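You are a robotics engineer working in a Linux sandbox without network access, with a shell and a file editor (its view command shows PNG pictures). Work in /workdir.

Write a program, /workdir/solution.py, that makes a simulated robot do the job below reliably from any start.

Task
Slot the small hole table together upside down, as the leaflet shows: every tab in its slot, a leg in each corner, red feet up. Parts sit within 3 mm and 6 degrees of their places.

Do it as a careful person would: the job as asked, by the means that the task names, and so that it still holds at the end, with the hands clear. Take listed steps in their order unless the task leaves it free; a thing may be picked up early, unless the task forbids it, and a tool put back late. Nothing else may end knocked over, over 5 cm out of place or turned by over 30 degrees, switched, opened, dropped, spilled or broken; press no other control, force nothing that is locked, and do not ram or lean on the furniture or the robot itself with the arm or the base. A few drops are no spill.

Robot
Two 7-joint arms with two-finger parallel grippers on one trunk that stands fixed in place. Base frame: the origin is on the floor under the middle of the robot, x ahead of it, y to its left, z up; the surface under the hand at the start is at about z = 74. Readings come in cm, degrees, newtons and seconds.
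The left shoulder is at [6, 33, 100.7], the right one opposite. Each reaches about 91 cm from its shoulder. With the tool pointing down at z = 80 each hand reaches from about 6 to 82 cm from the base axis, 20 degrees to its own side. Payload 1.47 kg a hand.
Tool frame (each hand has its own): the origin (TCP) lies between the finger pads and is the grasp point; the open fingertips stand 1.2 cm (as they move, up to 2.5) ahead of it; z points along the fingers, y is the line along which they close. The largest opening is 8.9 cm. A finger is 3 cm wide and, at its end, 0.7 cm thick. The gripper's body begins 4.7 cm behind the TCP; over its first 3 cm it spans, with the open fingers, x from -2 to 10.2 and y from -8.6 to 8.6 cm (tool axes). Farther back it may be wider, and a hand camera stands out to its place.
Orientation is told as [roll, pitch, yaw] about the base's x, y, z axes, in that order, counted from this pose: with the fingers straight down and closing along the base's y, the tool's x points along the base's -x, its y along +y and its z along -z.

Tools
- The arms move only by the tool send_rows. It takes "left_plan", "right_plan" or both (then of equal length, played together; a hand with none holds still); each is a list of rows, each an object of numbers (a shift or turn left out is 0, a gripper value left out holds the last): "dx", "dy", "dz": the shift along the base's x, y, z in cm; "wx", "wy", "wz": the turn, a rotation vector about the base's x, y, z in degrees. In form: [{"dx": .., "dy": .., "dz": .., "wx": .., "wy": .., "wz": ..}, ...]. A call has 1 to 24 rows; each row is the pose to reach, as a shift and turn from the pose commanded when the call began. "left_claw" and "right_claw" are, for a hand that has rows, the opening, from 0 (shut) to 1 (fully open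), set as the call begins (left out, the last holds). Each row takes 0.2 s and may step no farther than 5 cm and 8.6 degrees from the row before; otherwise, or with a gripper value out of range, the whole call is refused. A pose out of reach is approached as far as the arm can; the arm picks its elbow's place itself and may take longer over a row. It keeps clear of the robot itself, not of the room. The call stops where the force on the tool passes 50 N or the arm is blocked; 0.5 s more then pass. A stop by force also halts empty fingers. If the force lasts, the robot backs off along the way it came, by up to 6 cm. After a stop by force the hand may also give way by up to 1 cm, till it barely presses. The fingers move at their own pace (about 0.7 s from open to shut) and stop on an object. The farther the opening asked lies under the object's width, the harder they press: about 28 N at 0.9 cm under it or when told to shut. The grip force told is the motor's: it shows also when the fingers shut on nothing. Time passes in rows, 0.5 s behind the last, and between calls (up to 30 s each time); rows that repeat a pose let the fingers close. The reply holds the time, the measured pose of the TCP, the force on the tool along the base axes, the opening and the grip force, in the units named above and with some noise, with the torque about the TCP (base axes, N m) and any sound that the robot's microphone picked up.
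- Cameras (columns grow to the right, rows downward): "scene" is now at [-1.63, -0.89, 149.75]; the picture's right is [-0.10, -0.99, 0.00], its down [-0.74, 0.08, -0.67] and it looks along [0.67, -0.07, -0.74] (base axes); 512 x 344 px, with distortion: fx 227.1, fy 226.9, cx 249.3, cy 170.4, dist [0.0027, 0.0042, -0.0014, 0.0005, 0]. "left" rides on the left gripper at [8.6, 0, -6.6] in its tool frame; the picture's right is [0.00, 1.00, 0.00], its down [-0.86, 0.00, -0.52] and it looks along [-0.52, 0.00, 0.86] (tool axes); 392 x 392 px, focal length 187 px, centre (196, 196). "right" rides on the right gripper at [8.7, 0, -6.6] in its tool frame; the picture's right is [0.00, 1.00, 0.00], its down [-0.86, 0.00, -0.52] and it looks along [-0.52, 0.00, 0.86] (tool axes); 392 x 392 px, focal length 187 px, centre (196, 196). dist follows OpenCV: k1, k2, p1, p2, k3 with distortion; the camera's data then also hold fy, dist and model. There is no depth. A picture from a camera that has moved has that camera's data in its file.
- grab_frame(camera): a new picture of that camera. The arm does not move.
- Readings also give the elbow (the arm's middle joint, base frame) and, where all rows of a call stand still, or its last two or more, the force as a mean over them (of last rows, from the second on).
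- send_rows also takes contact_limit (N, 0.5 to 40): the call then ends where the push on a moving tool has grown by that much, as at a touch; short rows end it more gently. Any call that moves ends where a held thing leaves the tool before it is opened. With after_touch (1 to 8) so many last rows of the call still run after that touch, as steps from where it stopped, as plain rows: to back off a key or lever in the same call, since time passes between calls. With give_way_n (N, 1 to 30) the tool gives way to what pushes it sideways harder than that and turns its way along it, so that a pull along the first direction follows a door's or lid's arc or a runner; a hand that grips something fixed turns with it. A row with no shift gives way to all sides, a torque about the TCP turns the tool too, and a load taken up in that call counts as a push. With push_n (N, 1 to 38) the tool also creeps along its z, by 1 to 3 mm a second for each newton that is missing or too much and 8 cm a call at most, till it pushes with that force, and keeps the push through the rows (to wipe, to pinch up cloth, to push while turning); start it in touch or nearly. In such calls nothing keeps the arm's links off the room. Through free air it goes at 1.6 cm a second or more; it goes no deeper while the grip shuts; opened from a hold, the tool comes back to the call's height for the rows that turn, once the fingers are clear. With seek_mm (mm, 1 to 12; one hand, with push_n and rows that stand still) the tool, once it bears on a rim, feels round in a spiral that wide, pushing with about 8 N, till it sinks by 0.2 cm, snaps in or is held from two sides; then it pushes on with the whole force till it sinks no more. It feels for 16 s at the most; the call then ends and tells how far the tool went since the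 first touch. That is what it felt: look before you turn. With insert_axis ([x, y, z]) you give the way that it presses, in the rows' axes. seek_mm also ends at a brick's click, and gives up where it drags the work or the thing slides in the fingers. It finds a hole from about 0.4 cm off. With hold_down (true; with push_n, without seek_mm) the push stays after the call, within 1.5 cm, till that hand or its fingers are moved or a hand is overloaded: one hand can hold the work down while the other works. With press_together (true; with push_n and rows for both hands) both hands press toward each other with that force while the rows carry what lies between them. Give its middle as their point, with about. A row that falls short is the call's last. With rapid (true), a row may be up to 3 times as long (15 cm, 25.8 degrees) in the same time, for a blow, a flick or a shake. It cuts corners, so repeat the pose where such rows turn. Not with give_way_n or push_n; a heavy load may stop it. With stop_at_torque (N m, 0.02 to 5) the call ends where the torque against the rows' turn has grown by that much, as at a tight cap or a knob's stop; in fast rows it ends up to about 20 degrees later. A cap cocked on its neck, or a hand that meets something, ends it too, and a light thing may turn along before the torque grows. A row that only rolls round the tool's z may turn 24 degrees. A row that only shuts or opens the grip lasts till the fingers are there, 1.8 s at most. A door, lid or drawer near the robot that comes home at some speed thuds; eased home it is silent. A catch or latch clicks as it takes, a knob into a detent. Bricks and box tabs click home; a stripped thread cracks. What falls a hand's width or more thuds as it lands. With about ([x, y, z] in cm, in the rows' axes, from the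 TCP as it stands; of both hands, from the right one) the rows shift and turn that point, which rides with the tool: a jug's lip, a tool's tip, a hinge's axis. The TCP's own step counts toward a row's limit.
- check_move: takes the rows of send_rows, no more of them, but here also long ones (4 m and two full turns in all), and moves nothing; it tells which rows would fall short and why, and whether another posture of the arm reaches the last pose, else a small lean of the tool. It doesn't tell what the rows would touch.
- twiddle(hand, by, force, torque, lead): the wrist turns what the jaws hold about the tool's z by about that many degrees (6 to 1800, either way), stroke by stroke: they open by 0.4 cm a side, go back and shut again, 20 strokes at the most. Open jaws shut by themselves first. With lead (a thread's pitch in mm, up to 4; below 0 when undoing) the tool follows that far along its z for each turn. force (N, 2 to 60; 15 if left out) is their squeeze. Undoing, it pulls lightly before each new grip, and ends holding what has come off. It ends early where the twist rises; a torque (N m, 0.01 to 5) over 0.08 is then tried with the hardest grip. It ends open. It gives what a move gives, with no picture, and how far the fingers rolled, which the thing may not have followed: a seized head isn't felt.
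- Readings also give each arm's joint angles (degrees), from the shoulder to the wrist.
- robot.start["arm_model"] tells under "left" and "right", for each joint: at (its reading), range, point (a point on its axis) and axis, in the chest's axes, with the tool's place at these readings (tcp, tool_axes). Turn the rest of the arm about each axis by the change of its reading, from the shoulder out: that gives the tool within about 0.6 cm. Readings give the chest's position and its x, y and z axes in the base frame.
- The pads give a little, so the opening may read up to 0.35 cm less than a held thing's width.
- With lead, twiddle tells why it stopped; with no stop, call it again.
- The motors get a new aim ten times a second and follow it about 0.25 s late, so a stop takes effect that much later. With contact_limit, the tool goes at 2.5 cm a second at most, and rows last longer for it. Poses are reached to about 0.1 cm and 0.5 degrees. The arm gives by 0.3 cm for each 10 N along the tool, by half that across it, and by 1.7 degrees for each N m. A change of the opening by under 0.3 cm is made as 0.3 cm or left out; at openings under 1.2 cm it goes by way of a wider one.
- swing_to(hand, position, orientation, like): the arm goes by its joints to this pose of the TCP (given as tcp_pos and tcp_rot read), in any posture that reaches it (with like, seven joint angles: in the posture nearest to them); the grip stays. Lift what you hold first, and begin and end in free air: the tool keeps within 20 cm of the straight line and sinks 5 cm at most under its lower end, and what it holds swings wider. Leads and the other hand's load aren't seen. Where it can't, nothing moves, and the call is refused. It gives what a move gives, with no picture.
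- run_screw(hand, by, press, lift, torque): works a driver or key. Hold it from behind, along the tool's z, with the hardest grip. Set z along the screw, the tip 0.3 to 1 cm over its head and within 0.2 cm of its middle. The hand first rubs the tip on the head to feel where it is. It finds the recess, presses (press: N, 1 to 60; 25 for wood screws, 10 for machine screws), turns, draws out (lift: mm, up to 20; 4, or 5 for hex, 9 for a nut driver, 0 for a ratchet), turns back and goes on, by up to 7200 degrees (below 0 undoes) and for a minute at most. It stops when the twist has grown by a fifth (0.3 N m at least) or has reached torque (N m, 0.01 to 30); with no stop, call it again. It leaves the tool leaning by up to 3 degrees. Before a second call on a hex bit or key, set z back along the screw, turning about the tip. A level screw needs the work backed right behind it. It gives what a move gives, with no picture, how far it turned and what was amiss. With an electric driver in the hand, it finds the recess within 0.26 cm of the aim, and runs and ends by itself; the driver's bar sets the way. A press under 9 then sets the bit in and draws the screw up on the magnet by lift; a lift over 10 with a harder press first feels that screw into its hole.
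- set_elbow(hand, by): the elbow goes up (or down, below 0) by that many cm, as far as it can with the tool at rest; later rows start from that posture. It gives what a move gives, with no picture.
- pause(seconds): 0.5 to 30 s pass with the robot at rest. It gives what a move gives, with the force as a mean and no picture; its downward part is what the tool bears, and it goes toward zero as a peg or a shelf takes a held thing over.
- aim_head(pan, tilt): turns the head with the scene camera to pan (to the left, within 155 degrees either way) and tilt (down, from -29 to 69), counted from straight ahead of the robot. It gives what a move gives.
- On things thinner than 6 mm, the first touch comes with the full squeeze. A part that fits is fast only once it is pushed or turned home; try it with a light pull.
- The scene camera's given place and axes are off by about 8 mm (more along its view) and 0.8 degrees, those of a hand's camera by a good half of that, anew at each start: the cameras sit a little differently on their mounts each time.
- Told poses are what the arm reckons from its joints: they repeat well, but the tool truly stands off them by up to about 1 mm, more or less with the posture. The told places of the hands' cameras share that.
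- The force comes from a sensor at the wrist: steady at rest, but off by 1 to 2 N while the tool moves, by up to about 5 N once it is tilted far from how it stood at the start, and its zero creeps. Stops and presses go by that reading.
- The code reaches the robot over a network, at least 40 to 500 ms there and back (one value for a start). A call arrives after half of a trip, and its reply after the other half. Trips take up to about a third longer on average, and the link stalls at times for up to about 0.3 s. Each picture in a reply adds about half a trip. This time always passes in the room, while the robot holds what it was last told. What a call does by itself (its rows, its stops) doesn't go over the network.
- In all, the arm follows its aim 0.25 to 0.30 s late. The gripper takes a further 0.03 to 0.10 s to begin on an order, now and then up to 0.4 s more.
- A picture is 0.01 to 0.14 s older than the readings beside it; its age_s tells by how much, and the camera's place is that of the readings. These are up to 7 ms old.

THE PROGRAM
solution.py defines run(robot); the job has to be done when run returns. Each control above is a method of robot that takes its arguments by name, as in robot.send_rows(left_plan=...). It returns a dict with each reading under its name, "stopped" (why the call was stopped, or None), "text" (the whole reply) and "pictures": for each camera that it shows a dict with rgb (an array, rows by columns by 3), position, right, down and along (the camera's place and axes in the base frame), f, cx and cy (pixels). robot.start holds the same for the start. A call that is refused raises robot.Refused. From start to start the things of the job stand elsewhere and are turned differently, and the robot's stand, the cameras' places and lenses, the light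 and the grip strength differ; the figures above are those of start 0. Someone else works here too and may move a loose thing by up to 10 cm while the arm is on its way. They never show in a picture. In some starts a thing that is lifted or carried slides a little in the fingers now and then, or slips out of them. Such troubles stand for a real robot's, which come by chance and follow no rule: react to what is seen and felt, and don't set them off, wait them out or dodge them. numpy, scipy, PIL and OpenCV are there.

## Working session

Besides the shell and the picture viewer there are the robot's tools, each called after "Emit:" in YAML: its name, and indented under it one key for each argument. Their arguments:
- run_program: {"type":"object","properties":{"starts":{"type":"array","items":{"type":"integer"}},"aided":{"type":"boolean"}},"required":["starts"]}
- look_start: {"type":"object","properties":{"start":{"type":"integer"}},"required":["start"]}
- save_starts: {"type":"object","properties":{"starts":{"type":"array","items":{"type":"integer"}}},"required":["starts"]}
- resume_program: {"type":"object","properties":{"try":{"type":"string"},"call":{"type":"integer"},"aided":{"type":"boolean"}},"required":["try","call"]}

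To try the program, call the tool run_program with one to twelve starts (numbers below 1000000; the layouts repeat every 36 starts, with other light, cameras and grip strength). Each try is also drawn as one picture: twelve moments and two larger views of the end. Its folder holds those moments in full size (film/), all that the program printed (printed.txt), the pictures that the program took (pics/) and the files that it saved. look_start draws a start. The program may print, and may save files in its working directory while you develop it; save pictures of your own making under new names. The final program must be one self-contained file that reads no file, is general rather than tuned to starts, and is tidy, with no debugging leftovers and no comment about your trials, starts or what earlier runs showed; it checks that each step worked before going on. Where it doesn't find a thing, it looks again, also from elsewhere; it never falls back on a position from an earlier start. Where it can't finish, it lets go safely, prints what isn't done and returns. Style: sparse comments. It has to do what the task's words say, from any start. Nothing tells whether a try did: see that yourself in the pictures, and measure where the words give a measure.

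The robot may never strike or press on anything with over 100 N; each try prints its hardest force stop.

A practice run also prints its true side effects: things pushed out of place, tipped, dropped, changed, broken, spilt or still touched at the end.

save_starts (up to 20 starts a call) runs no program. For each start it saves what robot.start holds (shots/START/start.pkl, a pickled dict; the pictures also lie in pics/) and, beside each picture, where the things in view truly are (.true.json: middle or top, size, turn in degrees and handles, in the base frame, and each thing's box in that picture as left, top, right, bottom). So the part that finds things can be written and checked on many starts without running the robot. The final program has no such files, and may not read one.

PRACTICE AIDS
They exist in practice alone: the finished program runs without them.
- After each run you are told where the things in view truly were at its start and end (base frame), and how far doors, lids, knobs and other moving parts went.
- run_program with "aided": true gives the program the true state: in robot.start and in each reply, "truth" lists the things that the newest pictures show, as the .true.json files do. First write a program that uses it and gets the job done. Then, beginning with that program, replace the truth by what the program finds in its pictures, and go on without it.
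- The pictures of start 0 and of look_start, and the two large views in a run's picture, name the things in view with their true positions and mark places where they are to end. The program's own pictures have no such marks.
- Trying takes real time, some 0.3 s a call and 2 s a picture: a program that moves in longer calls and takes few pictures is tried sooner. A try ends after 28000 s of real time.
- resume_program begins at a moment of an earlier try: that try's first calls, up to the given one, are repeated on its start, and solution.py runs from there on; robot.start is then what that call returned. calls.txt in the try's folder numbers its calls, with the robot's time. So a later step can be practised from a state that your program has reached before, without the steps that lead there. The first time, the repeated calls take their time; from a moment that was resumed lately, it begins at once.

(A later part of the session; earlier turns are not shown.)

```bash
cd /workdir && cat src/20_arm.py && sed -n 1,330p src/31_job.py
```

```text
# ---------------------------------------------------------------- arms

ROW_KEYS = ('dx', 'dy', 'dz', 'wx', 'wy', 'wz')
FULL_OPENING = 8.9
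ARM_LENGTH, WRIST_BACK, WRIST_ASIDE = 64.9, 24.7, 7.6
CAMERA = frame(-8.6, 0, 6.6)


class Trouble(Exception):
    """A step that can't be done as things stand."""


class OutOfReach(Trouble):
    """The arm stopped short without meeting anything."""


class Slipped(Trouble):
    def __init__(self, part):
        super().__init__(f'a {part.kind} slipped out of the fingers')
        self.part = part


class Hand:
    def __init__(self, robot, side):
        self.robot, self.side = robot, side
        self.outward = 1 if side == 'left' else -1
        model = robot.start['arm_model'][side]
        self.pivots = np.add(robot.start['chest position'], model['point'])
        self.axes = model['axis'] / np.linalg.norm(model['axis'], axis=1, keepdims=True)
        self.limits = np.transpose(model['range'])
        self.shoulder = self.pivots[0]
        self.home = frame(*self.shoulder[:2] + (32, 15 * self.outward), TABLE + 38, 180 + 20 * self.outward)
        self.mount = np.zeros(6)
        self.held = self.grasp = None
        self.read(robot.start)
        self.aim, self.first_pose, self.first_joints = self.pose, self.pose, self.joints

    def read(self, reply):
        roll, tilt, yaw = reply[self.side + '_tcp_rot']
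        self.pose = frame(*reply[self.side + '_tcp_pos'], yaw, tilt, roll)
        self.force = np.array(reply[self.side + '_contact_force'])
        self.torque = np.array(reply[self.side + '_torque'])  # dev
        self.width = reply[self.side + '_grip_width']
        self.joints = np.array(reply[self.side + '_joint angles'])
        self.stopped = reply['stopped']
        if self.held and self.width < self.grasp.width / 2:
            part, self.held, self.aim = self.load(), None, self.pose
            raise Slipped(part)

    def bearing(self, pose):
        x, y, _ = apply(pose, (0, 0, WRIST_BACK)) - self.shoulder
        return np.degrees(np.arctan2(y, x))

    def reserve(self, pose):
        """How far inside its reach the arm is at a pose; below 0 outside, or where the wrist would wind up."""
        x, y, z = apply(inverse(pose), self.shoulder) - (0, 0, WRIST_BACK)
        stretch = np.hypot(z, np.hypot(x, y) - WRIST_ASIDE)
        winding = abs(wrap(heading(pose) - self.bearing(pose) - 180))
        return min(ARM_LENGTH - stretch, stretch - 22, (125 - winding) / 3)

    def ease(self, pose):
        """0 where the hand works freely at and above a pose, less near its limits."""
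        if pose[2, 2] < 0.2:
            return -np.inf
        reserve = min(self.reserve(pose), self.reserve(shifted(pose, z=7)), pose[1, 3] * self.outward + 30)
        return min(reserve - 5, 0) / 1.5 if reserve > 1 else -np.inf

    def forward(self, joints):
        """The hand's pose at these joint angles, and how it shifts and turns with each of them."""
        turns = Rotation.from_rotvec(self.axes * (joints - self.first_joints)[:, None], degrees=True).as_matrix()
        link, lines = frame(), []
        for pivot, axis, turn in zip(self.pivots, self.axes, turns):
            lines.append((apply(link, pivot), link[:3, :3] @ axis))
            link = link @ np.block([[turn, (pivot - turn @ pivot)[:, None]], [0, 0, 0, 1]])
        pose, (pivots, axes) = link @ self.first_pose, np.swapaxes(lines, 0, 1)
        return pose, np.c_[np.radians(np.cross(axes, pose[:3, 3] - pivots)), axes].T

    def posture(self, pose):
        """Joint angles, with the elbow up and short of their limits, that reach a pose; or None."""
        for wrist in ((-25, 60, 0), (0, 110, 100), (0, 110, -100)):
            joints = usual = np.array([-self.outward * self.bearing(pose) - 20, 30, 35, 100, *wrist])
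            for step in range(30):
                reached, slopes = self.forward(joints)
                miss = np.r_[(pose - reached)[:3, 3], turn_between(reached, pose)]
                if step > 8 and np.abs(miss).max() < 0.3:
                    return joints
                drift = 0.2 * (usual - joints) * (np.arange(7) < 3) * (step < 6)
                damped = slopes @ slopes.T + 0.002 * np.eye(6)
                change = drift + slopes.T @ np.linalg.solve(damped, miss - slopes @ drift)
                joints = np.clip(joints + change / max(1, np.abs(change).max() / 30), *self.limits + [[8], [-8]])
        return None

    def cramped(self):
        """Whether the wrist has flipped over or a joint is near its limit."""
        return self.joints[5] < 0 or np.abs(self.limits - self.joints).min() < 15

    def way(self, start, goal, step=4.5, turn=8):
        """Poses from start to goal; the hand turns the way round that doesn't wind up its wrist."""
        ends = np.array([np.r_[pose[:3, 3], angles(pose)] for pose in (start, goal)])
        if np.linalg.norm(turn_between(start, goal)) > 30:
            for end, pose in zip(ends, (start, goal)):
                end[3] = self.bearing(pose) + (end[3] - self.bearing(pose)) % 360
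        else:
            ends[1, 3:] = ends[0, 3:] + wrap(ends[1, 3:] - ends[0, 3:])
        for count in itertools.count(max(1, int(np.ceil(distance(start, goal) / step)))):
            poses = [frame(*values) for values in np.linspace(*ends, count + 1)]
            if all(np.linalg.norm(turn_between(*pair)) <= turn for pair in zip(poses, poses[1:])):
                return poses[1:]

    def play(self, poses, opening=None, **options):
        """Goes through poses, counted from the last aim. Returns whether it got through."""
        if opening is not None and not self.held:
            options[self.side + '_claw'] = min(1.0, opening / FULL_OPENING)
        for first in range(0, len(poses), 24):
            rows = [np.r_[(pose - self.aim)[:3, 3], turn_between(self.aim, pose)] for pose in poses[first:first + 24]]
            options[self.side + '_plan'] = [dict(zip(ROW_KEYS, row.tolist())) for row in rows]
            self.read(self.robot.send_rows(**options))
            self.aim = self.pose if self.stopped else poses[first + len(rows) - 1]
            if self.stopped:
                return False
        return True

    def move(self, *goals, step=4.5, opening=None, **options):
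        """Goes along straight lines, starting in free air."""
        self.aim = self.pose
        ends = (self.aim,) + goals
        poses = [pose for start, end in zip(ends, goals) for pose in self.way(start, end, step) + [end]]
        # The motors take whole steps of 1 mm and half a degree.
        last = frame(*self.aim[:3, 3] + np.round((poses[-1] - self.aim)[:3, 3], 1))
        turn = np.round(2 * turn_between(self.aim, poses[-1])) / 2
        last[:3, :3] = Rotation.from_rotvec(turn, degrees=True).as_matrix() @ self.aim[:3, :3]
        return self.play(poses[:-2] + [last, last], opening, **options)

    def at(self, pose, slack=1):
        return distance(self.pose, pose) < 0.4 * slack and np.linalg.norm(turn_between(self.pose, pose)) < 2 * slack

    def swing(self, goal, obstacles):
        """Goes by the joints into a good posture. Where that is refused, rows first lead the arm part of the way."""
        posture = self.posture(goal)
        for _ in range(0 if posture is None else 6):
            try:
                self.read(self.robot.swing_to(hand=self.side, position=goal[:3, 3].tolist(),
                                              orientation=angles(goal)[::-1].tolist(), like=posture.tolist()))
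                self.aim = self.pose
                return
            except self.robot.Refused:
                postures = np.linspace(self.joints, posture, int(np.abs(posture - self.joints).sum() / 9) + 2)
                poses = [self.forward(joints)[0] for joints in postures[4:21:4]]
                log('   STAGES', len(postures), self.joints, posture, [round(clearance(self.boxes(pose), obstacles)) for pose in poses])
                if not poses or min(clearance(self.boxes(pose), obstacles) for pose in poses) < 3:
                    break
                self.move(*poses)
        raise OutOfReach('the arm could not unwind')

    def grip(self, opening):
        self.play([self.aim], opening)

    def rest(self, seconds=0.5):
        self.read(self.robot.pause(seconds=seconds))

    def load(self):
        """The held part in the base frame."""
        return self.held.on(self.pose)

    def boxes(self, pose=None):
        """The gripper and its load, with room for the load to slide down in the fingers."""
        pose = self.pose if pose is None else pose
        boxes = list(carried(pose, gripper_boxes(self.width)))
        for sag in (0, 3) if self.held else ():
            boxes += list(carried(shifted(pose, z=-sag), [self.held.box]))
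        return boxes

    def look(self):
        picture = self.robot.grab_frame(camera=self.side)['pictures'][self.side]
        return View(picture, self.mount, carried(self.pose, gripper_boxes(self.width)[1:]))

    def viewpoint(self, target, yaw, tilt, away):
        """A pose from which the camera sees target, moved toward or away from the shoulder as far as needed."""
        pose = frame(*target, yaw, tilt) @ frame(tilt=-25) @ frame(z=away) @ frame(tilt=25) @ inverse(CAMERA)
        inward = (self.shoulder - pose[:3, 3])[:2]
        for step in sorted(range(-14, 40), key=abs):
            moved = shifted(pose, *step * inward / np.linalg.norm(inward))
            if self.reserve(moved) > 2:
                return moved
        return None



# ---------------------------------------------------------------- the job

STIFFNESS = 21.0
ARM_GIVE = 0.6
PATIENCE = 24

# Heights above its seat at which a part may catch on something. It rests on the first
# when it is set down 1 cm nearer the plate's middle along the axes in ASIDE.
RIMS = {'long rib': (0.5,), 'cross rib': (4.5, 2.25, 0.5), 'long apron': (5.0, 4.5, 0.5),
        'short apron': (5.0, 4.5, 0.5), 'leg': (4.5,)}
ASIDE = {'long rib': (0, 1), 'cross rib': (1, 1), 'long apron': (0, 1), 'short apron': (1, 0), 'leg': (1, 1)}


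class DeadEnd(Exception):
    """The job can't be finished."""


def search_patterns():
    """Sweeps across a part's seat, as shifts and turns, that widen until it finds its way in."""
    for x, turn, reach in ((0, 0, 0.2), (0.1, 0, 0.2), (-0.1, 0, 0.2), (0, 0.6, 0.2), (0, -0.6, 0.2),
                           (0.2, 0, 0.3), (-0.2, 0, 0.3), (0.1, 0.6, 0.3), (-0.1, -0.6, 0.3),
                           (0.1, -0.6, 0.3), (-0.1, 0.6, 0.3), (0.3, 0, 0.3), (-0.3, 0, 0.3)):
        yield [frame(x, 0, 0.3, turn)] + [frame(x, y * reach, 0, turn) for y in (0, 0.5, 1, 0.5, 0, -0.5, -1, -0.5, 0)]


class Job(Scene):
    def __init__(self, robot):
        super().__init__([Hand(robot, side) for side in ('left', 'right')])
        self.robot = robot
        self.busy = self.hands[0]
        self.doubts = []
        self.done = False
        self.moves = collections.Counter()
        self.misses = 0
        self.chance = np.random.default_rng(0)

    # Moving about

    def holder(self):
        return next((hand for hand in self.hands if hand.held), None)

    def around(self, hand):
        """All that a hand might meet."""
        return self.obstacles() + [TABLE_TOP] + [b for other in self.hands if other is not hand for b in other.boxes()]

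    def use(self, hand):
        """Sends every other empty hand out of the way, and unwinds an arm that needs it."""
        for other in self.hands:
            if not other.held and (other.cramped() or other is not hand and not other.at(other.home)):
                self.travel(other, other.home, FULL_OPENING)
                if other.cramped():
                    log('   UNWIND', other.side, other.joints)
                    other.swing(other.home, self.around(other))
        self.busy = hand or self.busy

    def passing_height(self, hand, goal):
        """A load passes as low as it can, an empty hand above all parts."""
        across, lowest = np.hypot(*(goal - hand.pose)[:2, 3]), min(hand.pose[2, 3], goal[2, 3])
        if across < (2 if hand.held else 0.6) and np.linalg.norm(turn_between(hand.pose, goal)) < 3:
            return lowest
        if across > 10 and not hand.held:
            lowest = max(lowest, TABLE + 16)
        for obstacles in (self.around(hand), self.obstacles() + [TABLE_TOP]):
            for z in np.arange(lowest, TABLE + 35):
                start, end = at_least(hand.pose, z), at_least(goal, z)
                if all(clearance(hand.boxes(pose), obstacles) > 1 for pose in [start] + hand.way(start, end, 2)):
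                    return z
        return TABLE + 35

    def travel(self, hand, goal, opening=None):
        """Up, across and down."""
        z = self.passing_height(hand, goal)
        start, end = at_least(hand.pose, z), at_least(goal, z)
        if distance(hand.pose, start) > 0.1 and not hand.move(start, step=3):
            raise Trouble('the hand met something on its way up')
        with self.attempt(hand, goal, 9):
            through = hand.move(end, opening=opening)
            if through and not hand.at(end) and (hand.cramped() or not hand.at(end, 3)):
                hs(hand, '   SWING to %s joints %s from' % (show(end), hand.joints))
                high = TABLE + self.chance.uniform(26, 34)
                hand.move(at_least(hand.pose, high))
                hand.swing(at_least(end, high), self.around(hand))
                through = hand.move(end)
            if through and hand.at(end) and distance(end, goal) > 0.1:
                through = hand.move(goal, step=2.5, contact_limit=12)
            if not through:
                hs(hand, '   MET on the way to %s at' % show(goal))
                raise Trouble('the hand met something on its way')
            if not hand.at(goal):
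                hs(hand, '   SHORT of %s joints %s at' % (show(goal), hand.joints))
                raise OutOfReach('the hand could not get to where it was going')

    @contextlib.contextmanager
    def attempt(self, hand, pose, reach):
        """Notes a failure, so that later plans keep away from that pose."""
        try:
            yield
        except Trouble as trouble:
            if not isinstance(trouble, Slipped):
                self.failed.append(Failure(hand, pose, reach))
            raise

    def withdraw(self):
        """Takes the hands out of whatever they are among."""
        for hand in sorted(self.hands, key=lambda hand: bool(hand.held)):
            if hand.pose[2, 3] < TABLE + 24:
                hand.move(hand.pose, opening=max(2.2, hand.width + 1))
                clear = shifted(hand.pose, *6 * way_out(hand.pose))
                hand.move(clear, at_least(clear, TABLE + 18), step=2)

    def look_at(self, hand, target, yaw=180, tilt=25, away=28):
        pose = hand.viewpoint(np.maximum(target, (40, -60, 0)), yaw, tilt, away)
        if pose is None:
            return []
        self.use(hand)
        with contextlib.suppress(OutOfReach):
            self.travel(hand, at_least(pose, TABLE + (26 if hand.held else 16)), FULL_OPENING)
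        view = hand.look()
        view.blockers += [hand.load().box] if hand.held else []
        return [view]

    def look_around(self, spot, away=25):
        """Views of a spot from above and from several sides."""
        hand = self.holder() or min(self.hands, key=lambda hand: abs(hand.shoulder[1] - spot[1]))
        target = np.r_[spot[:2], TABLE + 3]
        return [view for x, y, tilt in ((0, -11, 30), (0, 0, 25), (0, 11, 30), (10, 0, 20), (0, 0, 55))
                for view in self.look_at(hand, target + (x, y, 0), 180, tilt, away)]

    def glance(self, hand, pose):
        """A view from beside and above a pose of the hand."""
        self.travel(hand, max((shifted(pose, *side * pose[:2, 1], 10) for side in (-8, 8)), key=hand.reserve), 2.2)
        hand.rest()
        return hand.look()

    # Finding the kit

    def unfold(self):
        for hand in self.hands:
            above = at_least(hand.pose, hand.home[2, 3])
            hand.move(above, frame(*hand.home[:3, 3], *angles(above)), opening=FULL_OPENING)
        for hand in self.hands:
            hand.swing(hand.home, self.around(hand))

    def places_to_search(self):
        """Where the hands' cameras are to look for the plate: where the head's suggests, then across the table."""
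        for pan in (0, 25, -25):
            self.use(None)
            self.robot.aim_head(pan=pan, tilt=45)
            view = View(self.robot.grab_frame(camera='scene')['pictures']['scene'])
            area = Area((30, 95), (-50, 50), 0.4)
            yield area.search([view], PLATE_TOP, top_outline('plate'), range(0, 180, 3), 1, 2)[0][0]
        for y in (0, 20, -20):
            yield frame(60, y, TABLE)

    def calibrate(self, hand):
        """Views of the plate from all round, which also tell how the hand's camera sits."""
        for _ in range(3):
            views, plates = [], []
            for x, y, turn, tilt, away in ((0, 0, 0, 30, 30), (0, 0, -90, 30, 27), (0, 0, -50, 0, 27),
                                           (-4, 0, 45, 15, 28), (-8, 8, 0, 10, 34), (0, 14, 0, 30, 28)):
                target = self.plate.pose[:3, 3] + (x, y * hand.outward, 0)
                for view in self.look_at(hand, target, 180 + turn * hand.outward, tilt, away):
                    views.append(view)
                    plates.append(find_plate([view], Area.around(self.plate.pose, 16), spread=(1, 1, 1, 5, 1, 1)))
                if not any(plates):
                    return []
            plates = [plate for plate in plates if plate]
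            mount, self.plate, support = calibrate(plates)
            log('mount', mount, show(self.plate.pose), support, len(plates))
            if len(plates) >= 4 and support > 0.8 * np.mean([plate.support for plate in plates]):
                hand.mount[:] = mount
                return views
            self.plate = Part('plate', frame(*plates[-1].pose[:2, 3], PLATE_TOP, heading(plates[-1].pose)))
        return []

    def survey(self):
        self.unfold()
        for guess in self.places_to_search():
            self.plate, views = Part('plate', guess), []
            for hand in self.hands:
                seen = self.calibrate(hand)
                if not seen:
                    break
                views += seen
                for x, y, tilt, away in ((0, 28, 30, 28), (6, 28, 35, 42), (-14, 28, 10, 36), (-20, 8, 20, 32)):
                    views += self.look_at(hand, self.plate.pose[:3, 3] + (x, y * hand.outward, 0), 180, tilt, away)
            else:
                break
        else:
            raise DeadEnd('the plate was not found')
        legs = find_standing_legs(views)
        strips = find_upright_strips(views, Area.around(self.plate.pose, 45), TABLE + RACK_TOP, STRIPS, 20,
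                                     [leg.box for leg in legs])
        self.slots = [Part(strip.kind, strip.pose) for strip in strips]
        for kind, places in STEPS.items():
            found = sorted((part for part in legs + strips if part.kind == kind), key=lambda part: -part.support)
            self.loose += found[:len(places)]
            self.missing += [Part(kind, self.plate.pose) for _ in places[len(found):]]
        self.map_table(views)
        log(*[f'{p.kind} {show(p.pose)[:4]} {p.support:.2f}' for p in self.loose], 'missing', [p.kind for p in self.missing])
        keep('survey', dict(views=[slim(v) for v in views], room=self.room))

    def follow_plate(self, views):
        """Updates the plate from views. Returns whether they showed it."""
        blockers = [part.box for part in self.loose + [hand.load() for hand in self.hands if hand.held]]
        plate = refine(self.plate, views, blockers, (0.5, 0.5, 0.03, 3, 0, 0), fitted=self.fitted)
        log('   plate', show(plate.pose)[:4], round(plate.support, 2), plate.count)
        if plate.support < 0.65 or plate.count < 40:
            found = find_plate(views, Area.around(self.plate.pose, 28), blockers, fitted=self.fitted,
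                               yaws=heading(self.plate.pose) + np.arange(-60, 61, 2))
            log('   PLATE SEARCHED', found and show(found.pose))
            plate = found or plate.support > 0.5 and plate.count > 150 and plate
        if plate:
            self.plate = Part('plate', shifted(plate.pose, z=PLATE_TOP - plate.pose[2, 3]))
        return bool(plate)

    def review(self, views, spot):
        """Counts the loose parts near a spot as missing if they don't show where they were."""
        for part in list(self.loose):
            if np.linalg.norm((part.centre - spot)[:2]) < 20:
                spread = (0.3, 0.3, 0.03, 3, 0, 0) if part.upright else (0.3, 0.3, 0.3, 2, 2, 2)
                seen = refit(part, views, self.obstacles(part), spread)
                log('   review', part.kind, show(inverse(part.pose) @ seen.pose), round(seen.support, 2), seen.count)
                if seen.support > 0.55:
                    part.pose = seen.pose
                elif sum(len(sight.edges) for sight in seen.sights) > 100:
                    self.loose.remove(part)
                    self.missing.append(part)

    def recognise(self, views, spot):
        """Finds as many of the missing parts as show near a spot."""
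        while self.missing:
            found = []
            for kind in sorted({part.kind for part in self.missing}):
                hints = [part for part in self.missing + self.slots if part.kind == kind]
                found += Stray(kind, views, self.parts(), self.on_table).find(spot, hints)
                keep('search%04d' % self.robot.n, dict(views=[slim(v) for v in views], known=[bare(p) for p in self.parts()], kind=kind, spot=spot, hints=[bare(p) for p in hints], area=self.area.__dict__, room=self.room))
            found = [part for part in found if clearance([part.box], self.walls + self.obstacles()) > -1.5]
            part = max(found, key=lambda part: part.merit, default=None)
            log('   FOUND', part and (part.kind, show(part.pose), round(part.support, 2), round(float(part.merit), 2)))
            if part is None:
                return
            self.account_for(part)
            self.loose.append(part)

    def account_for(self, part):
        self.missing.remove(min((lost for lost in self.missing if lost.kind == part.kind),
                                key=lambda lost: distance(lost.pose, part.pose)))

    def look_over(self, views, seats=SEATS):
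        """Squares the views with the plate, and tells by them which seats are filled and which strips lean."""
        for view in views:
            seen = refine(self.plate, [view], [part.box for part in self.loose], (0.15, 0.15, 0.15, 0.3, 0.3, 0.3),
                          (3, 2, 1.5), self.fitted)
            if seen.count > 150:
                view.told = self.plate.pose @ inverse(seen.pose) @ view.told
        for seat in seats:
            part, booked = seat.on(self.plate.pose), seat in self.fitted
            sought = any(lost.kind == part.kind for lost in self.missing)
            seen = (booked or sought) and presence(part, views, self.obstacles(part))
            if seen:
                likeness, lean = seen
                log('   check' if booked and likeness > 0.45 and abs(lean) < 2 and len(seats) > 1 else '   CHECK', part.kind, booked, round(likeness, 2), lean)
                if booked and likeness < 0.3:
                    self.fitted.remove(seat)
                    self.missing.append(part)
                elif not booked and likeness > 0.35:
                    self.fitted.append(seat)
                    self.account_for(part)
                self.crooked = [other for other in self.crooked if other is not seat]
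                if seat in self.fitted and abs(lean) > 3:
                    self.crooked.append(seat)

    def take_stock(self, spot):
        """Looks round a spot, and then farther afield, until the plate and all parts are accounted for."""
        grid = self.area.points[8::28, 8::28].reshape(-1, 2)
        grid = [np.r_[point, TABLE] for point in grid[self.on_table(grid)] if np.linalg.norm(point) < 95]
        plate_seen = False
        for away in (25, 33):
            visited, places = [], [spot]
            while places:
                views = self.look_around(places[0], away)
                visited.append(places[0])
                if views:
                    plate_seen |= self.follow_plate(views)
                    if plate_seen and np.linalg.norm((places[0] - self.plate.centre)[:2]) < 16:
                        self.look_over(views)
                    self.review(views, places[0])
                    self.recognise(views, places[0])
                wanted = [self.plate] * (not plate_seen) + self.missing
                if not wanted:
                    return
                places = sorted([wanted[0].centre] + grid, key=lambda place: np.linalg.norm(place - wanted[0].centre))
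                places = [place for place in places if np.linalg.norm((visited - place)[:, :2], axis=1).min() > 8]
        raise DeadEnd(f'a {wanted[0].kind} was not found')

    # Handling

    def sight(self, part, pose, view, spread):
        """The part's pose, nearest to the given one, as a view shows it."""
        seen = refit(Part(part.kind, pose), [view], self.obstacles(part), spread)
        log('   seen', show(inverse(pose) @ seen.pose), round(seen.support, 2), seen.count)
        if seen.support < 0.4:
            raise Trouble(f'the {part.kind} was no longer there')
        part.pose = seen.pose
        return seen.pose

    def approach(self, plan):
        """Brings the open fingers round a part, looking at it on the way in. Returns the part's pose."""
        part, hand, pose, grasp = plan.part, plan.hand, plan.start, plan.grasp
        spread = [0.4, 0.4, 0.01, 3, 0, 0] if part.upright else [0.3, 0.3, 0.2, 1.5, 1.5, 1.5]
        self.use(hand)
        if grasp.width == STRIP_THICK:
            # The hand will see the strip edge on, which tells little of its place along its length.
            spread[0] = 0.02
            if part.upright:
                pose = self.sight(part, pose, self.glance(hand, pose @ grasp.pose), (0.4, 0.4, 0.01, 3, 0, 2))
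        for away in (6, 0):
            for _ in range(3):
                goal = shifted(pose @ grasp.pose, *away * way_out(pose @ grasp.pose))
                if away:
                    self.travel(hand, goal, grasp.opening)
                elif not hand.move(goal, step=2.5, contact_limit=8) and distance(hand.pose, goal) > 0.6:
                    hs(hand, '   met')
                    raise Trouble(f'the fingers met something beside the {part.kind}')
                hand.rest()
                pose, before = self.sight(part, pose, hand.look(), spread), pose
                if distance(pose, before) < (0.3 if away else 0.2):
```

```bash
cd /workdir && sed -n 330,761p src/31_job.py
```

```text
                if distance(pose, before) < (0.3 if away else 0.2):
                    break
        return pose

    def close_on(self, hand, grasp):
        """Shuts the fingers, and once more farther over if they push the part aside."""
        if by_edges(grasp) and not hand.move(hand.pose @ frame(z=-1.4), step=0.15, contact_limit=3):
            hand.move(hand.pose @ frame(z=0.1))
        free = hand.force
        hand.grip(0)
        for _ in range(2):
            sideways = (hand.force - free) @ hand.pose[:3, 1]
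            hs(hand, '   gripped %.1f' % sideways)
            if abs(sideways) > 3 and not by_edges(grasp):
                hand.move(hand.pose @ frame(y=np.sign(sideways) * 0.2), opening=grasp.width + 1)
                hand.grip(0)

    def grasp(self, plan):
        part, hand, grasp = plan.part, plan.hand, plan.grasp
        log('take', part.kind, hand.side, show(plan.start), 'grasp', show(grasp.pose), 'merit', round(plan.merit, 1))
        with self.attempt(hand, plan.start @ grasp.pose, 1.3):
            pose = self.approach(plan)
            self.close_on(hand, grasp)
            offset = inverse(hand.pose) @ pose @ grasp.pose
            if hand.width > grasp.width + 0.1 and not np.allclose(grasp.pose, grasp.hold):
                # The part needs room to turn into line with the fingers.
                hand.move(shifted(hand.pose, *1.2 * way_out(hand.pose)), step=0.4)
                hs(hand, '   eased')
            if abs(hand.width - grasp.width) > min(0.7, 0.6 * grasp.width):
                raise Trouble(f'the fingers missed the {part.kind}')
        hand.held = Part(part.kind, frame(offset[0, 3], 0, offset[2, 3], tilt=angles(offset)[1]) @ inverse(grasp.hold))
        hand.grasp = grasp

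    def take(self, plan):
        hand = plan.hand
        self.grasp(plan)
        self.loose.remove(plan.part)
        if not hand.move(shifted(hand.pose, *2 * way_out(hand.pose)), step=1, contact_limit=20):
            self.loose.append(self.let_go(hand))
            raise Trouble(f'the {plan.part.kind} did not come free')

    def let_go(self, hand):
        part, hand.held = hand.load(), None
        self.draw_off(hand, hand.grasp)
        return part

    def draw_off(self, hand, grasp):
        """Opens and backs away. A strip is first left to stop swaying between the barely open fingers."""
        if grasp.width == STRIP_THICK:
            hand.grip(0.8)
            hand.rest(1.5)
        hand.grip(grasp.width + 1.4)
        hand.move(shifted(hand.pose, *4.5 * way_out(hand.pose)), step=1.5)

    def set_down(self, hand, depth, force=4):
        """Lowers the hand gently, by depth at most. Returns whether it touched."""
        touched = not hand.move(shifted(hand.pose, z=-depth), step=0.15, contact_limit=force)
        hs(hand, '   down')
        if touched and 'blocked' in hand.stopped:
            self.failed.append(Failure(hand, hand.pose, 9))
            raise Trouble('the arm met something on its way down')
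        return touched

    def check_grip(self, hand, view):
        """Updates the held part's place in the fingers from the hand's own picture."""
        if hand.held.kind == 'leg':
            starts = [frame(x, 0, z) for z in (0, -0.4, -0.8) for x in (0, -0.25, 0.25)][1:]
            seen = refine(hand.load(), [view], (), (0.1, 0.05, 0.05, 0.5, 0.5, 0.2), (5, 3, 2, 1.5), starts=starts)
        elif by_edges(hand.grasp):
            seen = refine(hand.load(), [view], (), (0.4, 0.2, 0.1, 4, 0.5, 3), (8, 5, 3, 2, 1.5))
        else:
            seen = refine(hand.load(), [view], (), (0.03, 0.05, 0.02, 0.3, 0.1, 0.02))
        log('   grip', show(inverse(hand.load().pose) @ seen.pose), round(seen.support, 2), seen.count)
        hand.held.pose = inverse(hand.pose) @ seen.pose
        return seen.support

    def line_up(self, hand, place):
        """Holds the part at a place that is counted from the plate, going by the camera."""
        for _ in range(4):
            self.travel(hand, self.plate.pose @ place @ inverse(hand.held.pose))
            hand.rest()
            view = hand.look()
            self.check_grip(hand, view)
            stash(self, hand, view)
            if not self.follow_plate([view]):
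                raise Trouble('the plate did not show')
            log('   miss', show(inverse(self.plate.pose @ place) @ hand.load().pose))
            if distance(self.plate.pose @ place, hand.load().pose) < 0.35:
                return
        raise Trouble(f'the {hand.held.kind} could not be lined up')

    def sound(self, hand, seat):
        """Sets the part down beside its seat to feel how low it hangs in the fingers."""
        kind = hand.held.kind
        x, y = np.where(seat[:2, 3] > 0, -1, 1) * ASIDE[kind]
        landing = shifted(seat, x, y, RIMS[kind][0])
        height = 1.6 if kind == 'leg' else 3.2
        self.line_up(hand, shifted(landing, z=height))
        if not self.set_down(hand, height + 1):
            raise Trouble(f'the {kind} touched nothing')
        level = (self.plate.pose @ landing)[2, 3]
        if kind != 'leg' and abs(hand.load().pose[2, 3] - level) > 0.2:
            # A firmer push turns a strip that hangs askew until it rests on both sides.
            self.set_down(hand, 3.5, 11)
        log('   SAG', round(hand.load().pose[2, 3] - level, 2))
        hand.held.pose = inverse(hand.pose) @ shifted(hand.load().pose, z=level - hand.load().pose[2, 3])
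        hand.move(shifted(hand.pose, z=0.7))

    def feel_in(self, hand, target):
        """Lowers the part into its seat under a light load, sweeping it wherever it catches."""
        kind, free, patterns = hand.held.kind, hand.force, search_patterns()
        to_hand, offset, aim = inverse(hand.held.pose), frame(), RIMS[kind][0] + 0.7
        home, caught, load = 0.2, False, 0
        outward = np.sign((target - self.plate.pose)[:3, 3] @ target[:3, 1]) * ('apron' in kind)

        def pose(height, shift):
            return target @ frame(y=0.2 * outward * (height > 1), z=height) @ shift @ to_hand

        hand.move(pose(aim, offset))
        for _ in range(50):
            height, load, before = hand.load().pose[2, 3] - target[2, 3], hand.force[2] - free[2], load
            log('     ', show(inverse(target) @ hand.load().pose @ frame(z=-5)) + [0, 0, 5, 0, 0, 0], 'F', (hand.force - free) @ target[:3, :3], 'aim', round(aim, 2), (hand.stopped or '')[:30])
            if load < 3:
                stops = [rim + gap for rim in RIMS[kind] for gap in (0.25, -0.25) if rim + gap < aim - 0.2]
                touching = aim <= 0.5 or hand.stopped or load > max(before, 0) + 1.2
                lower = aim - (5.5 - load) / STIFFNESS if touching else max(stops + [0.15])
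                if lower < -1.2:
                    break
                poses = [pose(z, offset) for z in np.linspace(aim, lower, int((aim - lower) / 0.5) + 2)[1:]]
                through = hand.play(poses + poses[-1:], **({'contact_limit': 12} if aim - lower > 0.6 else {}))
                aim = lower if through else hand.load().pose[2, 3] - target[2, 3]
            elif height < home:
                return height > -0.3
            elif load > 10:
                aim += (load - 5.5) / STIFFNESS
                hand.play([pose(aim, offset)] * 2)
            else:
                sweep = next(patterns, None)
                if sweep is None:
                    break
                if height < 0.8 and not caught:
                    home, caught = min(home, height - 0.3), True
                offset = sweep[-1]
                hand.play([pose(aim, shift) for shift in sweep + [offset]])
        return False

    def fit_part(self, seat, plan):
        hand, kind = plan.hand, seat.kind
        place = nearest_alike(kind, seat.pose, inverse(self.plate.pose) @ plan.end)
        # Legs that are in already leave a strip no room to be set down beside its seat.
        crowded = kind != 'leg' and any(other.kind == 'leg' for other in self.fitted)
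        if not hand.held:
            self.take(plan)
        for _ in range(3):
            if not crowded:
                self.sound(hand, place)
            self.line_up(hand, shifted(place, *place[:2, 3] * 0.04 * crowded, RIMS[kind][0] + 0.7))
            if self.feel_in(hand, self.plate.pose @ place):
                break
            log('   RETRY')
            height = (hand.load().pose - self.plate.pose @ place)[2, 3]
            hand.move(shifted(hand.pose, z=RIMS[kind][0] + 1.6 - height), step=1)
        else:
            raise Trouble(f'the {kind} did not go into its seat')
        self.fitted.append(seat)
        log('   FITTED', kind)
        release = hand.pose
        self.let_go(hand)
        views = [self.glance(hand, release)]
        if not self.follow_plate(views):
            raise Trouble('the plate did not show')
        self.look_over(views, [seat])

    def park(self, plan):
        """Carries out a plan that ends on the bare table."""
        hand, kind = plan.hand, plan.part.kind
        log('park at', show(plan.end))
        if not hand.held:
            self.take(plan)
        self.travel(hand, shifted(plan.end, z=4) @ inverse(hand.held.pose))
        depth = max(5.5, clearance(carried(hand.pose, gripper_boxes(hand.width)), [TABLE_TOP]) - 0.5)
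        if not self.set_down(hand, depth, 4 if kind == 'leg' else 10):
            self.room[np.linalg.norm(self.area.points - hand.load().centre[:2], axis=2) < 4] = 0
            raise Trouble(f'the {kind} touched nothing')
        part = Part(kind, plan.end)
        standing = part.upright and hand.load().pose[2, 3] > part.pose[2, 3] - 1.5
        (self.loose if standing else self.missing).append(part)
        self.let_go(hand)

    def set_aside(self, hand):
        """Sets down the part that a hand holds: on the table, or for want of room on the plate."""
        part, ways = hand.load(), [present_hold(hand)]
        plan = None if by_edges(hand.grasp) else self.parking_plan(ways) or self.parking_plan(ways, look_ahead=False)
        plan = plan or self.parking_plan(ways, 90, look_ahead=False) or self.parking_plan(ways, 135, look_ahead=False)
        if plan:
            return self.park(plan)
        self.travel(hand, shifted(hand.pose, *self.plate.centre + (0, 0, 20) - part.centre))
        if not self.set_down(hand, 21):
            raise Trouble(f'the {part.kind} touched nothing')
        self.missing.append(self.let_go(hand))

    def hand_over(self, way, offer):
        """Picks up a flat strip by its edges and passes it to the other hand."""
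        giver, kind = way.hand, way.part.kind
        log('hand over at', show(offer.part.pose))
        self.take(way)
        self.travel(giver, offer.part.pose @ inverse(giver.held.pose))
        giver.rest()
        if self.check_grip(giver, giver.look()) < 0.45:
            raise Trouble(f'the {kind} swung round in the fingers')
        self.grasp(offer._replace(part=giver.load(), start=nearest_alike(kind, giver.load().pose, offer.start)))
        giver.held = None
        giver.grip(way.grasp.opening)
        giver.move(giver.pose @ frame(z=9), step=1.5)
        self.use(offer.hand)
        if kind == self.due() and not self.crooked and not any(map(self.astray, self.loose)):
            seat, plan = self.pairing([[present_hold(offer.hand)]], self.open_seats(kind), self.plate.pose)[1][0]
            if plan and not plan.blocking:
                self.fit_part(seat, plan)

    def varied(self, grasps):
        """Grasps in an order that changes more, the longer the work has been stuck."""
        spread = max(0, self.moves[len(self.fitted)] - 3) / 2
        return [grasp._replace(cost=grasp.cost + spread * self.chance.random()) for grasp in grasps]

    def rescue(self, part):
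        """One move toward getting a part to stand on the bare table, within reach."""
        log('RESCUE', part.kind, show(part.pose))
        if clearance([part.box], self.obstacles(part)) < -1.5:
            self.loose.remove(part)
            return self.missing.append(part)
        slack = min(0.4, 0.2 * len(self.jams_at(part)))
        ways = self.ways_to_hold(part, self.varied(rescue_grasps(part.kind)), slack)
        flat = self.ways_to_hold(part, self.varied(edge_grasps(part.kind)), slack)
        moves = []
        for way in [way for way in flat if not way.blocking][:6]:
            offer = self.handover_plan(way)
            if offer:
                moves.append((way.merit - 3, self.hand_over, way, offer))
                break
        for options, roll, detour in ((ways, 0, 0), (flat, 90, 7), (ways, 90 if part.kind == 'leg' else 135, 6)):
            if options and all(move[0] < options[0].merit - detour for move in moves):
                plan = self.parking_plan(options, roll)
                moves += [(plan.merit - detour, self.park, plan)] if plan else []
        tried = []
        for way in sorted(flat + ways, key=lambda way: -way.merit):
            for other in way.blocking:
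                if other not in tried and all(move[0] < way.merit - 2 for move in moves):
                    tried.append(other)
                    plan = self.clearing_plan(other, swept(way))
                    moves += [(way.merit - 2, self.park, plan)] if plan else []
        resort = 3 * self.misses - 9 - self.moves[len(self.fitted)] / 2
        if all(move[0] < resort for move in moves):
            plan = self.shove_plan(part, self.chance)
            moves += [(resort, self.shove, plan)] if plan else []
            beside = self.fitted and clearance([part.box], [self.plate.box]) < 1.5
            goal = self.place_away_from(part) if beside else None
            moves += [] if goal is None else [(resort + self.chance.normal(), self.drag_plate, goal)]
        if not moves:
            self.jams.append((part.centre, np.zeros(2)))
            raise Trouble(f'the fingers had no room at a {part.kind}')
        _, move, *arguments = max(moves, key=lambda move: move[0])
        self.misses += 1
        move(*arguments)
        self.misses = 0
        if part in self.loose:
            self.doubts.append(part.centre)

    def shove(self, plan):
        """Pushes a part along with the closed fingertips, just above what it lies on."""
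        part, hand, poses = plan.part, plan.hand, plan.poses
        if plan.blocking:
            return self.clear_away(plan.blocking[0], plan.path)
        log('SHOVE', hand.side, show(poses[0]), show(poses[-1]))
        course = (poses[1] - poses[0])[:2, 3] / distance(*poses[:2])
        self.failed.append(Failure(hand, poses[0], 1.3))
        self.use(hand)
        self.travel(hand, shifted(poses[0], z=1), 0)
        rise = (hand.pose - poses[0])[2, 3] + 0.1 if self.set_down(hand, 1.4, 3) else 0
        hand.move(shifted(poses[0], z=rise))
        if hand.play([shifted(pose, z=rise) for pose in poses[1:] + poses[-1:]], contact_limit=10):
            part.pose = plan.motion @ part.pose
        else:
            self.jams.append((part.centre, course))
        hs(hand, '   shoved')
        back = shifted(hand.pose, *-0.5 * course)
        hand.move(back, shifted(back, z=4), step=1)

    def clear_away(self, leg, keep_clear):
        plan = self.clearing_plan(leg, keep_clear)
        if plan is None:
            raise Trouble('a leg stood in the way')
        self.park(plan)

    def straighten(self, seat):
        """Closes the fingers on a strip that leans in its slots."""
        ways = self.ways_to_hold(seat.on(self.plate.pose), self.varied(straightening_grasps()))
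        log('STRAIGHTEN', seat.kind, len(ways))
        if not ways:
            nearer = min((shifted(self.plate.pose, -3, y) for y in (0, -1.5, 1.5)), key=self.drawing_effort)
            if self.drawing_effort(nearer) == np.inf:
                raise Trouble(f'a {seat.kind} leaned where no hand could get at it')
            return self.drag_plate(nearer)
        hand, grasp = ways[0].hand, ways[0].grasp
        if ways[0].blocking:
            return self.clear_away(ways[0].blocking[0], swept(ways[0]))
        place = inverse(self.plate.pose) @ ways[0].start @ grasp.pose
        self.use(hand)
        self.travel(hand, shifted(self.plate.pose @ place, z=5), grasp.opening)
        hand.rest()
        if not self.follow_plate([hand.look()]):
            raise Trouble('the plate did not show')
        self.travel(hand, self.plate.pose @ place)
        hand.grip(0)
        self.draw_off(hand, grasp)
        self.doubts.append(self.plate.centre)

    def drag_plate(self, goal):
        """Draws the plate along by a strip that stands in it."""
        log('drag to', show(goal)[:4])
        corridor = self.corridor(goal)
        for leg in self.loose_legs():
            if clearance(corridor, [leg.box]) < 2:
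                return self.clear_away(leg, corridor)
        shift = (goal - self.plate.pose)[:2, 3]
        ways = [way._replace(merit=way.merit + way.hand.ease(shifted(way.start @ way.grasp.hold, *shift)))
                for part in self.assembly() if part.kind in STRIPS for way in self.ways_to_hold(part)]
        plan = max(ways, key=lambda way: way.merit, default=None)
        if plan is None or plan.merit == -np.inf:
            raise Trouble('the plate could not be drawn nearer')
        if plan.blocking:
            return self.clear_away(plan.blocking[0], swept(plan))
        hand = plan.hand
        self.grasp(plan)
        try:
            # Drawn lengthwise, the strip creeps in the fingers and would ride up out of its slots.
            eased = shifted(hand.aim, *shift, -0.1 - 0.06 * abs(shift @ plan.start[:2, 0]))
            end = shifted(eased, *ARM_GIVE * shift / np.linalg.norm(shift))
            hand.play(hand.way(hand.aim, end, 0.8) + [end, end, eased, eased])
            hs(hand, '   dragged')
            self.plate = Part('plate', shifted(self.plate.pose, *(hand.load().pose - plan.part.pose)[:2, 3]))
            self.let_go(hand)
        except Slipped:
            raise Trouble('the plate was not drawn along') from None
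        self.doubts.append(self.plate.centre)

    # The steps

    def advance(self, kind):
        """Fits a part of that kind, or makes a move that this needs first."""
        parts, seats = [part for part in self.loose if part.kind == kind], self.open_seats(kind)
        pairs = self.pairing([self.ways_to_hold(part) for part in parts], seats, self.plate.pose)[1]
        pairs = [(seat, plan) for seat, plan in pairs if plan]
        if not pairs:
            return self.rescue(parts[0])
        seat, plan = max(pairs, key=lambda pair: pair[1].merit)
        if plan.blocking:
            return self.clear_away(plan.blocking[0], swept(plan))
        self.fit_part(seat, plan)

    def check_work(self):
        views = self.look_around(self.plate.centre)
        if not self.follow_plate(views):
            raise Trouble('the plate did not show')
        self.look_over(views)
        keep('final', dict(views=[slim(v) for v in views], plate=self.plate.pose))
        self.done = not (self.missing or self.crooked)

    def step(self):
        while self.missing or self.doubts:
            spot = self.missing[0].centre if self.missing else self.doubts[0]
            self.withdraw()
            self.take_stock(spot)
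            self.doubts = [other for other in self.doubts if np.linalg.norm((other - spot)[:2]) > 10]
        checkpoint(self)
        if self.holder():
            return self.unload()
        for part in self.loose:
            if self.astray(part):
                return self.rescue(part)
        if self.crooked:
            return self.straighten(self.crooked[0])
        if self.due() is None:
            return self.check_work()
        goal = self.working_place() if self.fitted else self.plate.pose
        if distance(goal, self.plate.pose) > 1:
            return self.drag_plate(goal)
        self.advance(self.due())

    def work(self):
        last = None
        while not self.done:
            self.moves[len(self.fitted)] += 1
            if self.moves[len(self.fitted)] > PATIENCE:
                raise DeadEnd(last)
            try:
                self.step() if self.area else self.survey()
                last = 'no move brought it further'
            except (Trouble, self.robot.Refused) as trouble:
                log('TROUBLE', trouble)
                print('Setback:', trouble)
                last = str(trouble)
                self.doubts.append(self.busy.pose[:3, 3])
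                if isinstance(trouble, Slipped):
                    self.missing.append(trouble.part)

    def leave(self):
        """Sets down whatever is held and takes the hands clear."""
        for move in (self.withdraw, self.unload, self.withdraw, lambda: self.use(None)):
            try:
                move()
            except (Trouble, DeadEnd, self.robot.Refused) as trouble:
                print('Setback:', trouble)

    def unload(self):
        if self.holder():
            self.set_aside(self.holder())


def run(robot):
    job = make_job(robot)
    try:
        job.work()
    except DeadEnd as reason:
        log('GAVE UP', reason)
        undone = [f'{len(job.open_seats(kind))} x {kind}' for kind in STEPS if job.open_seats(kind)]
        print(f'Not done: {", ".join(undone) or "the last check"} ({reason}).')
    else:
        log('DONE')
        print('The table is assembled.')
    finally:
        job.leave()
```

```bash
cd /workdir && cat t28.py; ls runs/053_start3000; cat runs/053_start3004/printed.txt | head -60; cat t29.py | head -50; cat t30.py | head -50
```

```text
import re,sys
from lib import *
import lib
lib.log=lambda *a:None
class Got(Exception): pass
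rows=[]
for f in sorted(glob.glob('runs/04[567]_*/log.txt')+glob.glob('runs/052_*/log.txt')):
    L=open(f).read().split('\n')
    for i,l in enumerate(L):
        if l.startswith('park at') and (L[i-1].startswith('== call') or L[i-2].startswith(('== call'))):
            n=int([x for x in L[i-2:i] if x.startswith('== call')][-1].split()[2])
            J=state(f.replace('log.txt','state%04d.pkl'%n))
            def park(plan): raise Got(plan)
            J.park=park
            t0=time.time()
            try: J.step()
            except Got as g:
                p=g.args[0]; h=p.hand
                if p.part.kind!='leg' or not p.part.upright or h.held: continue
                filled=cv2.morphologyEx((J.room > 0).astype(np.float32), cv2.MORPH_CLOSE, np.ones((11, 11)))
                ff=np.cumsum(filled,1)*J.area.cell
                J.loose.remove(p.part); h.pose=shifted(p.start@p.grasp.hold,z=2); h.held=Part('leg',inverse(p.grasp.hold)); h.width=4
                z=J.passing_height(h,shifted(p.end,z=4)@p.grasp.hold)-(p.start@p.grasp.hold)[2,3]
                r=(distance(p.start,p.end),max(z,4),J.area.value(ff,p.start[:2,3])[0],J.area.value(ff,p.end[:2,3])[0],p.end[0,3],p.merit); rows.append(r)
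                if len(sys.argv)>1: print(f[5:18],n,'from',p.start[:2,3].round(),'to',p.end[:2,3].round(),np.round(r),round(time.time()-t0,1),flush=True)
            except Exception as e: pass
R=np.array(rows); print(len(R),'mean len,height,front0,front1,x,merit',R.mean(0)); print('high>12',(R[:,1]>12).sum(),'mid',((R[:,1]>6)&(R[:,1]<=12)).sum(),'end front<9',(R[:,3]<9).sum(),'x>78',(R[:,4]>78).sum(), 'high&near edge',((R[:,1]>12)&(R[:,2:4].min(1)<12)).sum())
calls.txt
film
film.png
pics
printed.txt
solution.py
Setback: a short apron slipped out of the fingers
Setback: the hand met something on its way
Setback: a leg slipped out of the fingers
Setback: a leg slipped out of the fingers
Setback: the fingers had no room at a leg
Setback: the fingers had no room at a leg
Setback: the fingers had no room at a leg
Setback: the fingers had no room at a leg
Setback: the fingers had no room at a leg
Setback: the fingers had no room at a leg
Setback: the fingers had no room at a leg
Setback: the fingers had no room at a leg
Setback: the fingers had no room at a leg
Setback: the fingers had no room at a leg
Setback: the fingers had no room at a leg
Setback: the fingers had no room at a leg
Setback: the fingers had no room at a leg
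Setback: the fingers had no room at a leg
Setback: the fingers had no room at a leg
Setback: the fingers had no room at a leg
Setback: the fingers had no room at a leg
Setback: the fingers had no room at a leg
Setback: the fingers had no room at a leg
Not done: 1 x leg (the fingers had no room at a leg).
import glob,re
tot=0
for f in sorted(glob.glob('runs/0[34]*/log.txt')):
    L=open(f).read().split('\n')
    for i,l in enumerate(L):
        if l.startswith('TROUBLE') and 'slipped' in l and 'leg' in l:
            j=max(k for k in range(i) if L[k].startswith('== call')) if any(x.startswith('== call') for x in L[:i]) else 0
            pk=[x for x in L[j:i] if x.startswith('park')]; tk=[x for x in L[j:i] if x.startswith('take')]
            fd=[x for x in L[i:i+60] if 'FOUND (' in x or 'CHECK leg False' in x][:1]
            print(f[5:19], pk and pk[0][8:24], tk and tk[0][9:32], '->', fd and fd[0][:90])
from lib import *
J=state('runs/051_start2047/state1006.pkl')
def drag(goal): print('drag',show(goal)); J.plate=Part('plate',goal)
J.drag_plate=drag
for k in range(3):
    try: J.straighten(J.crooked[0])
    except Exception as e: print(repr(e)[:100]); break
```

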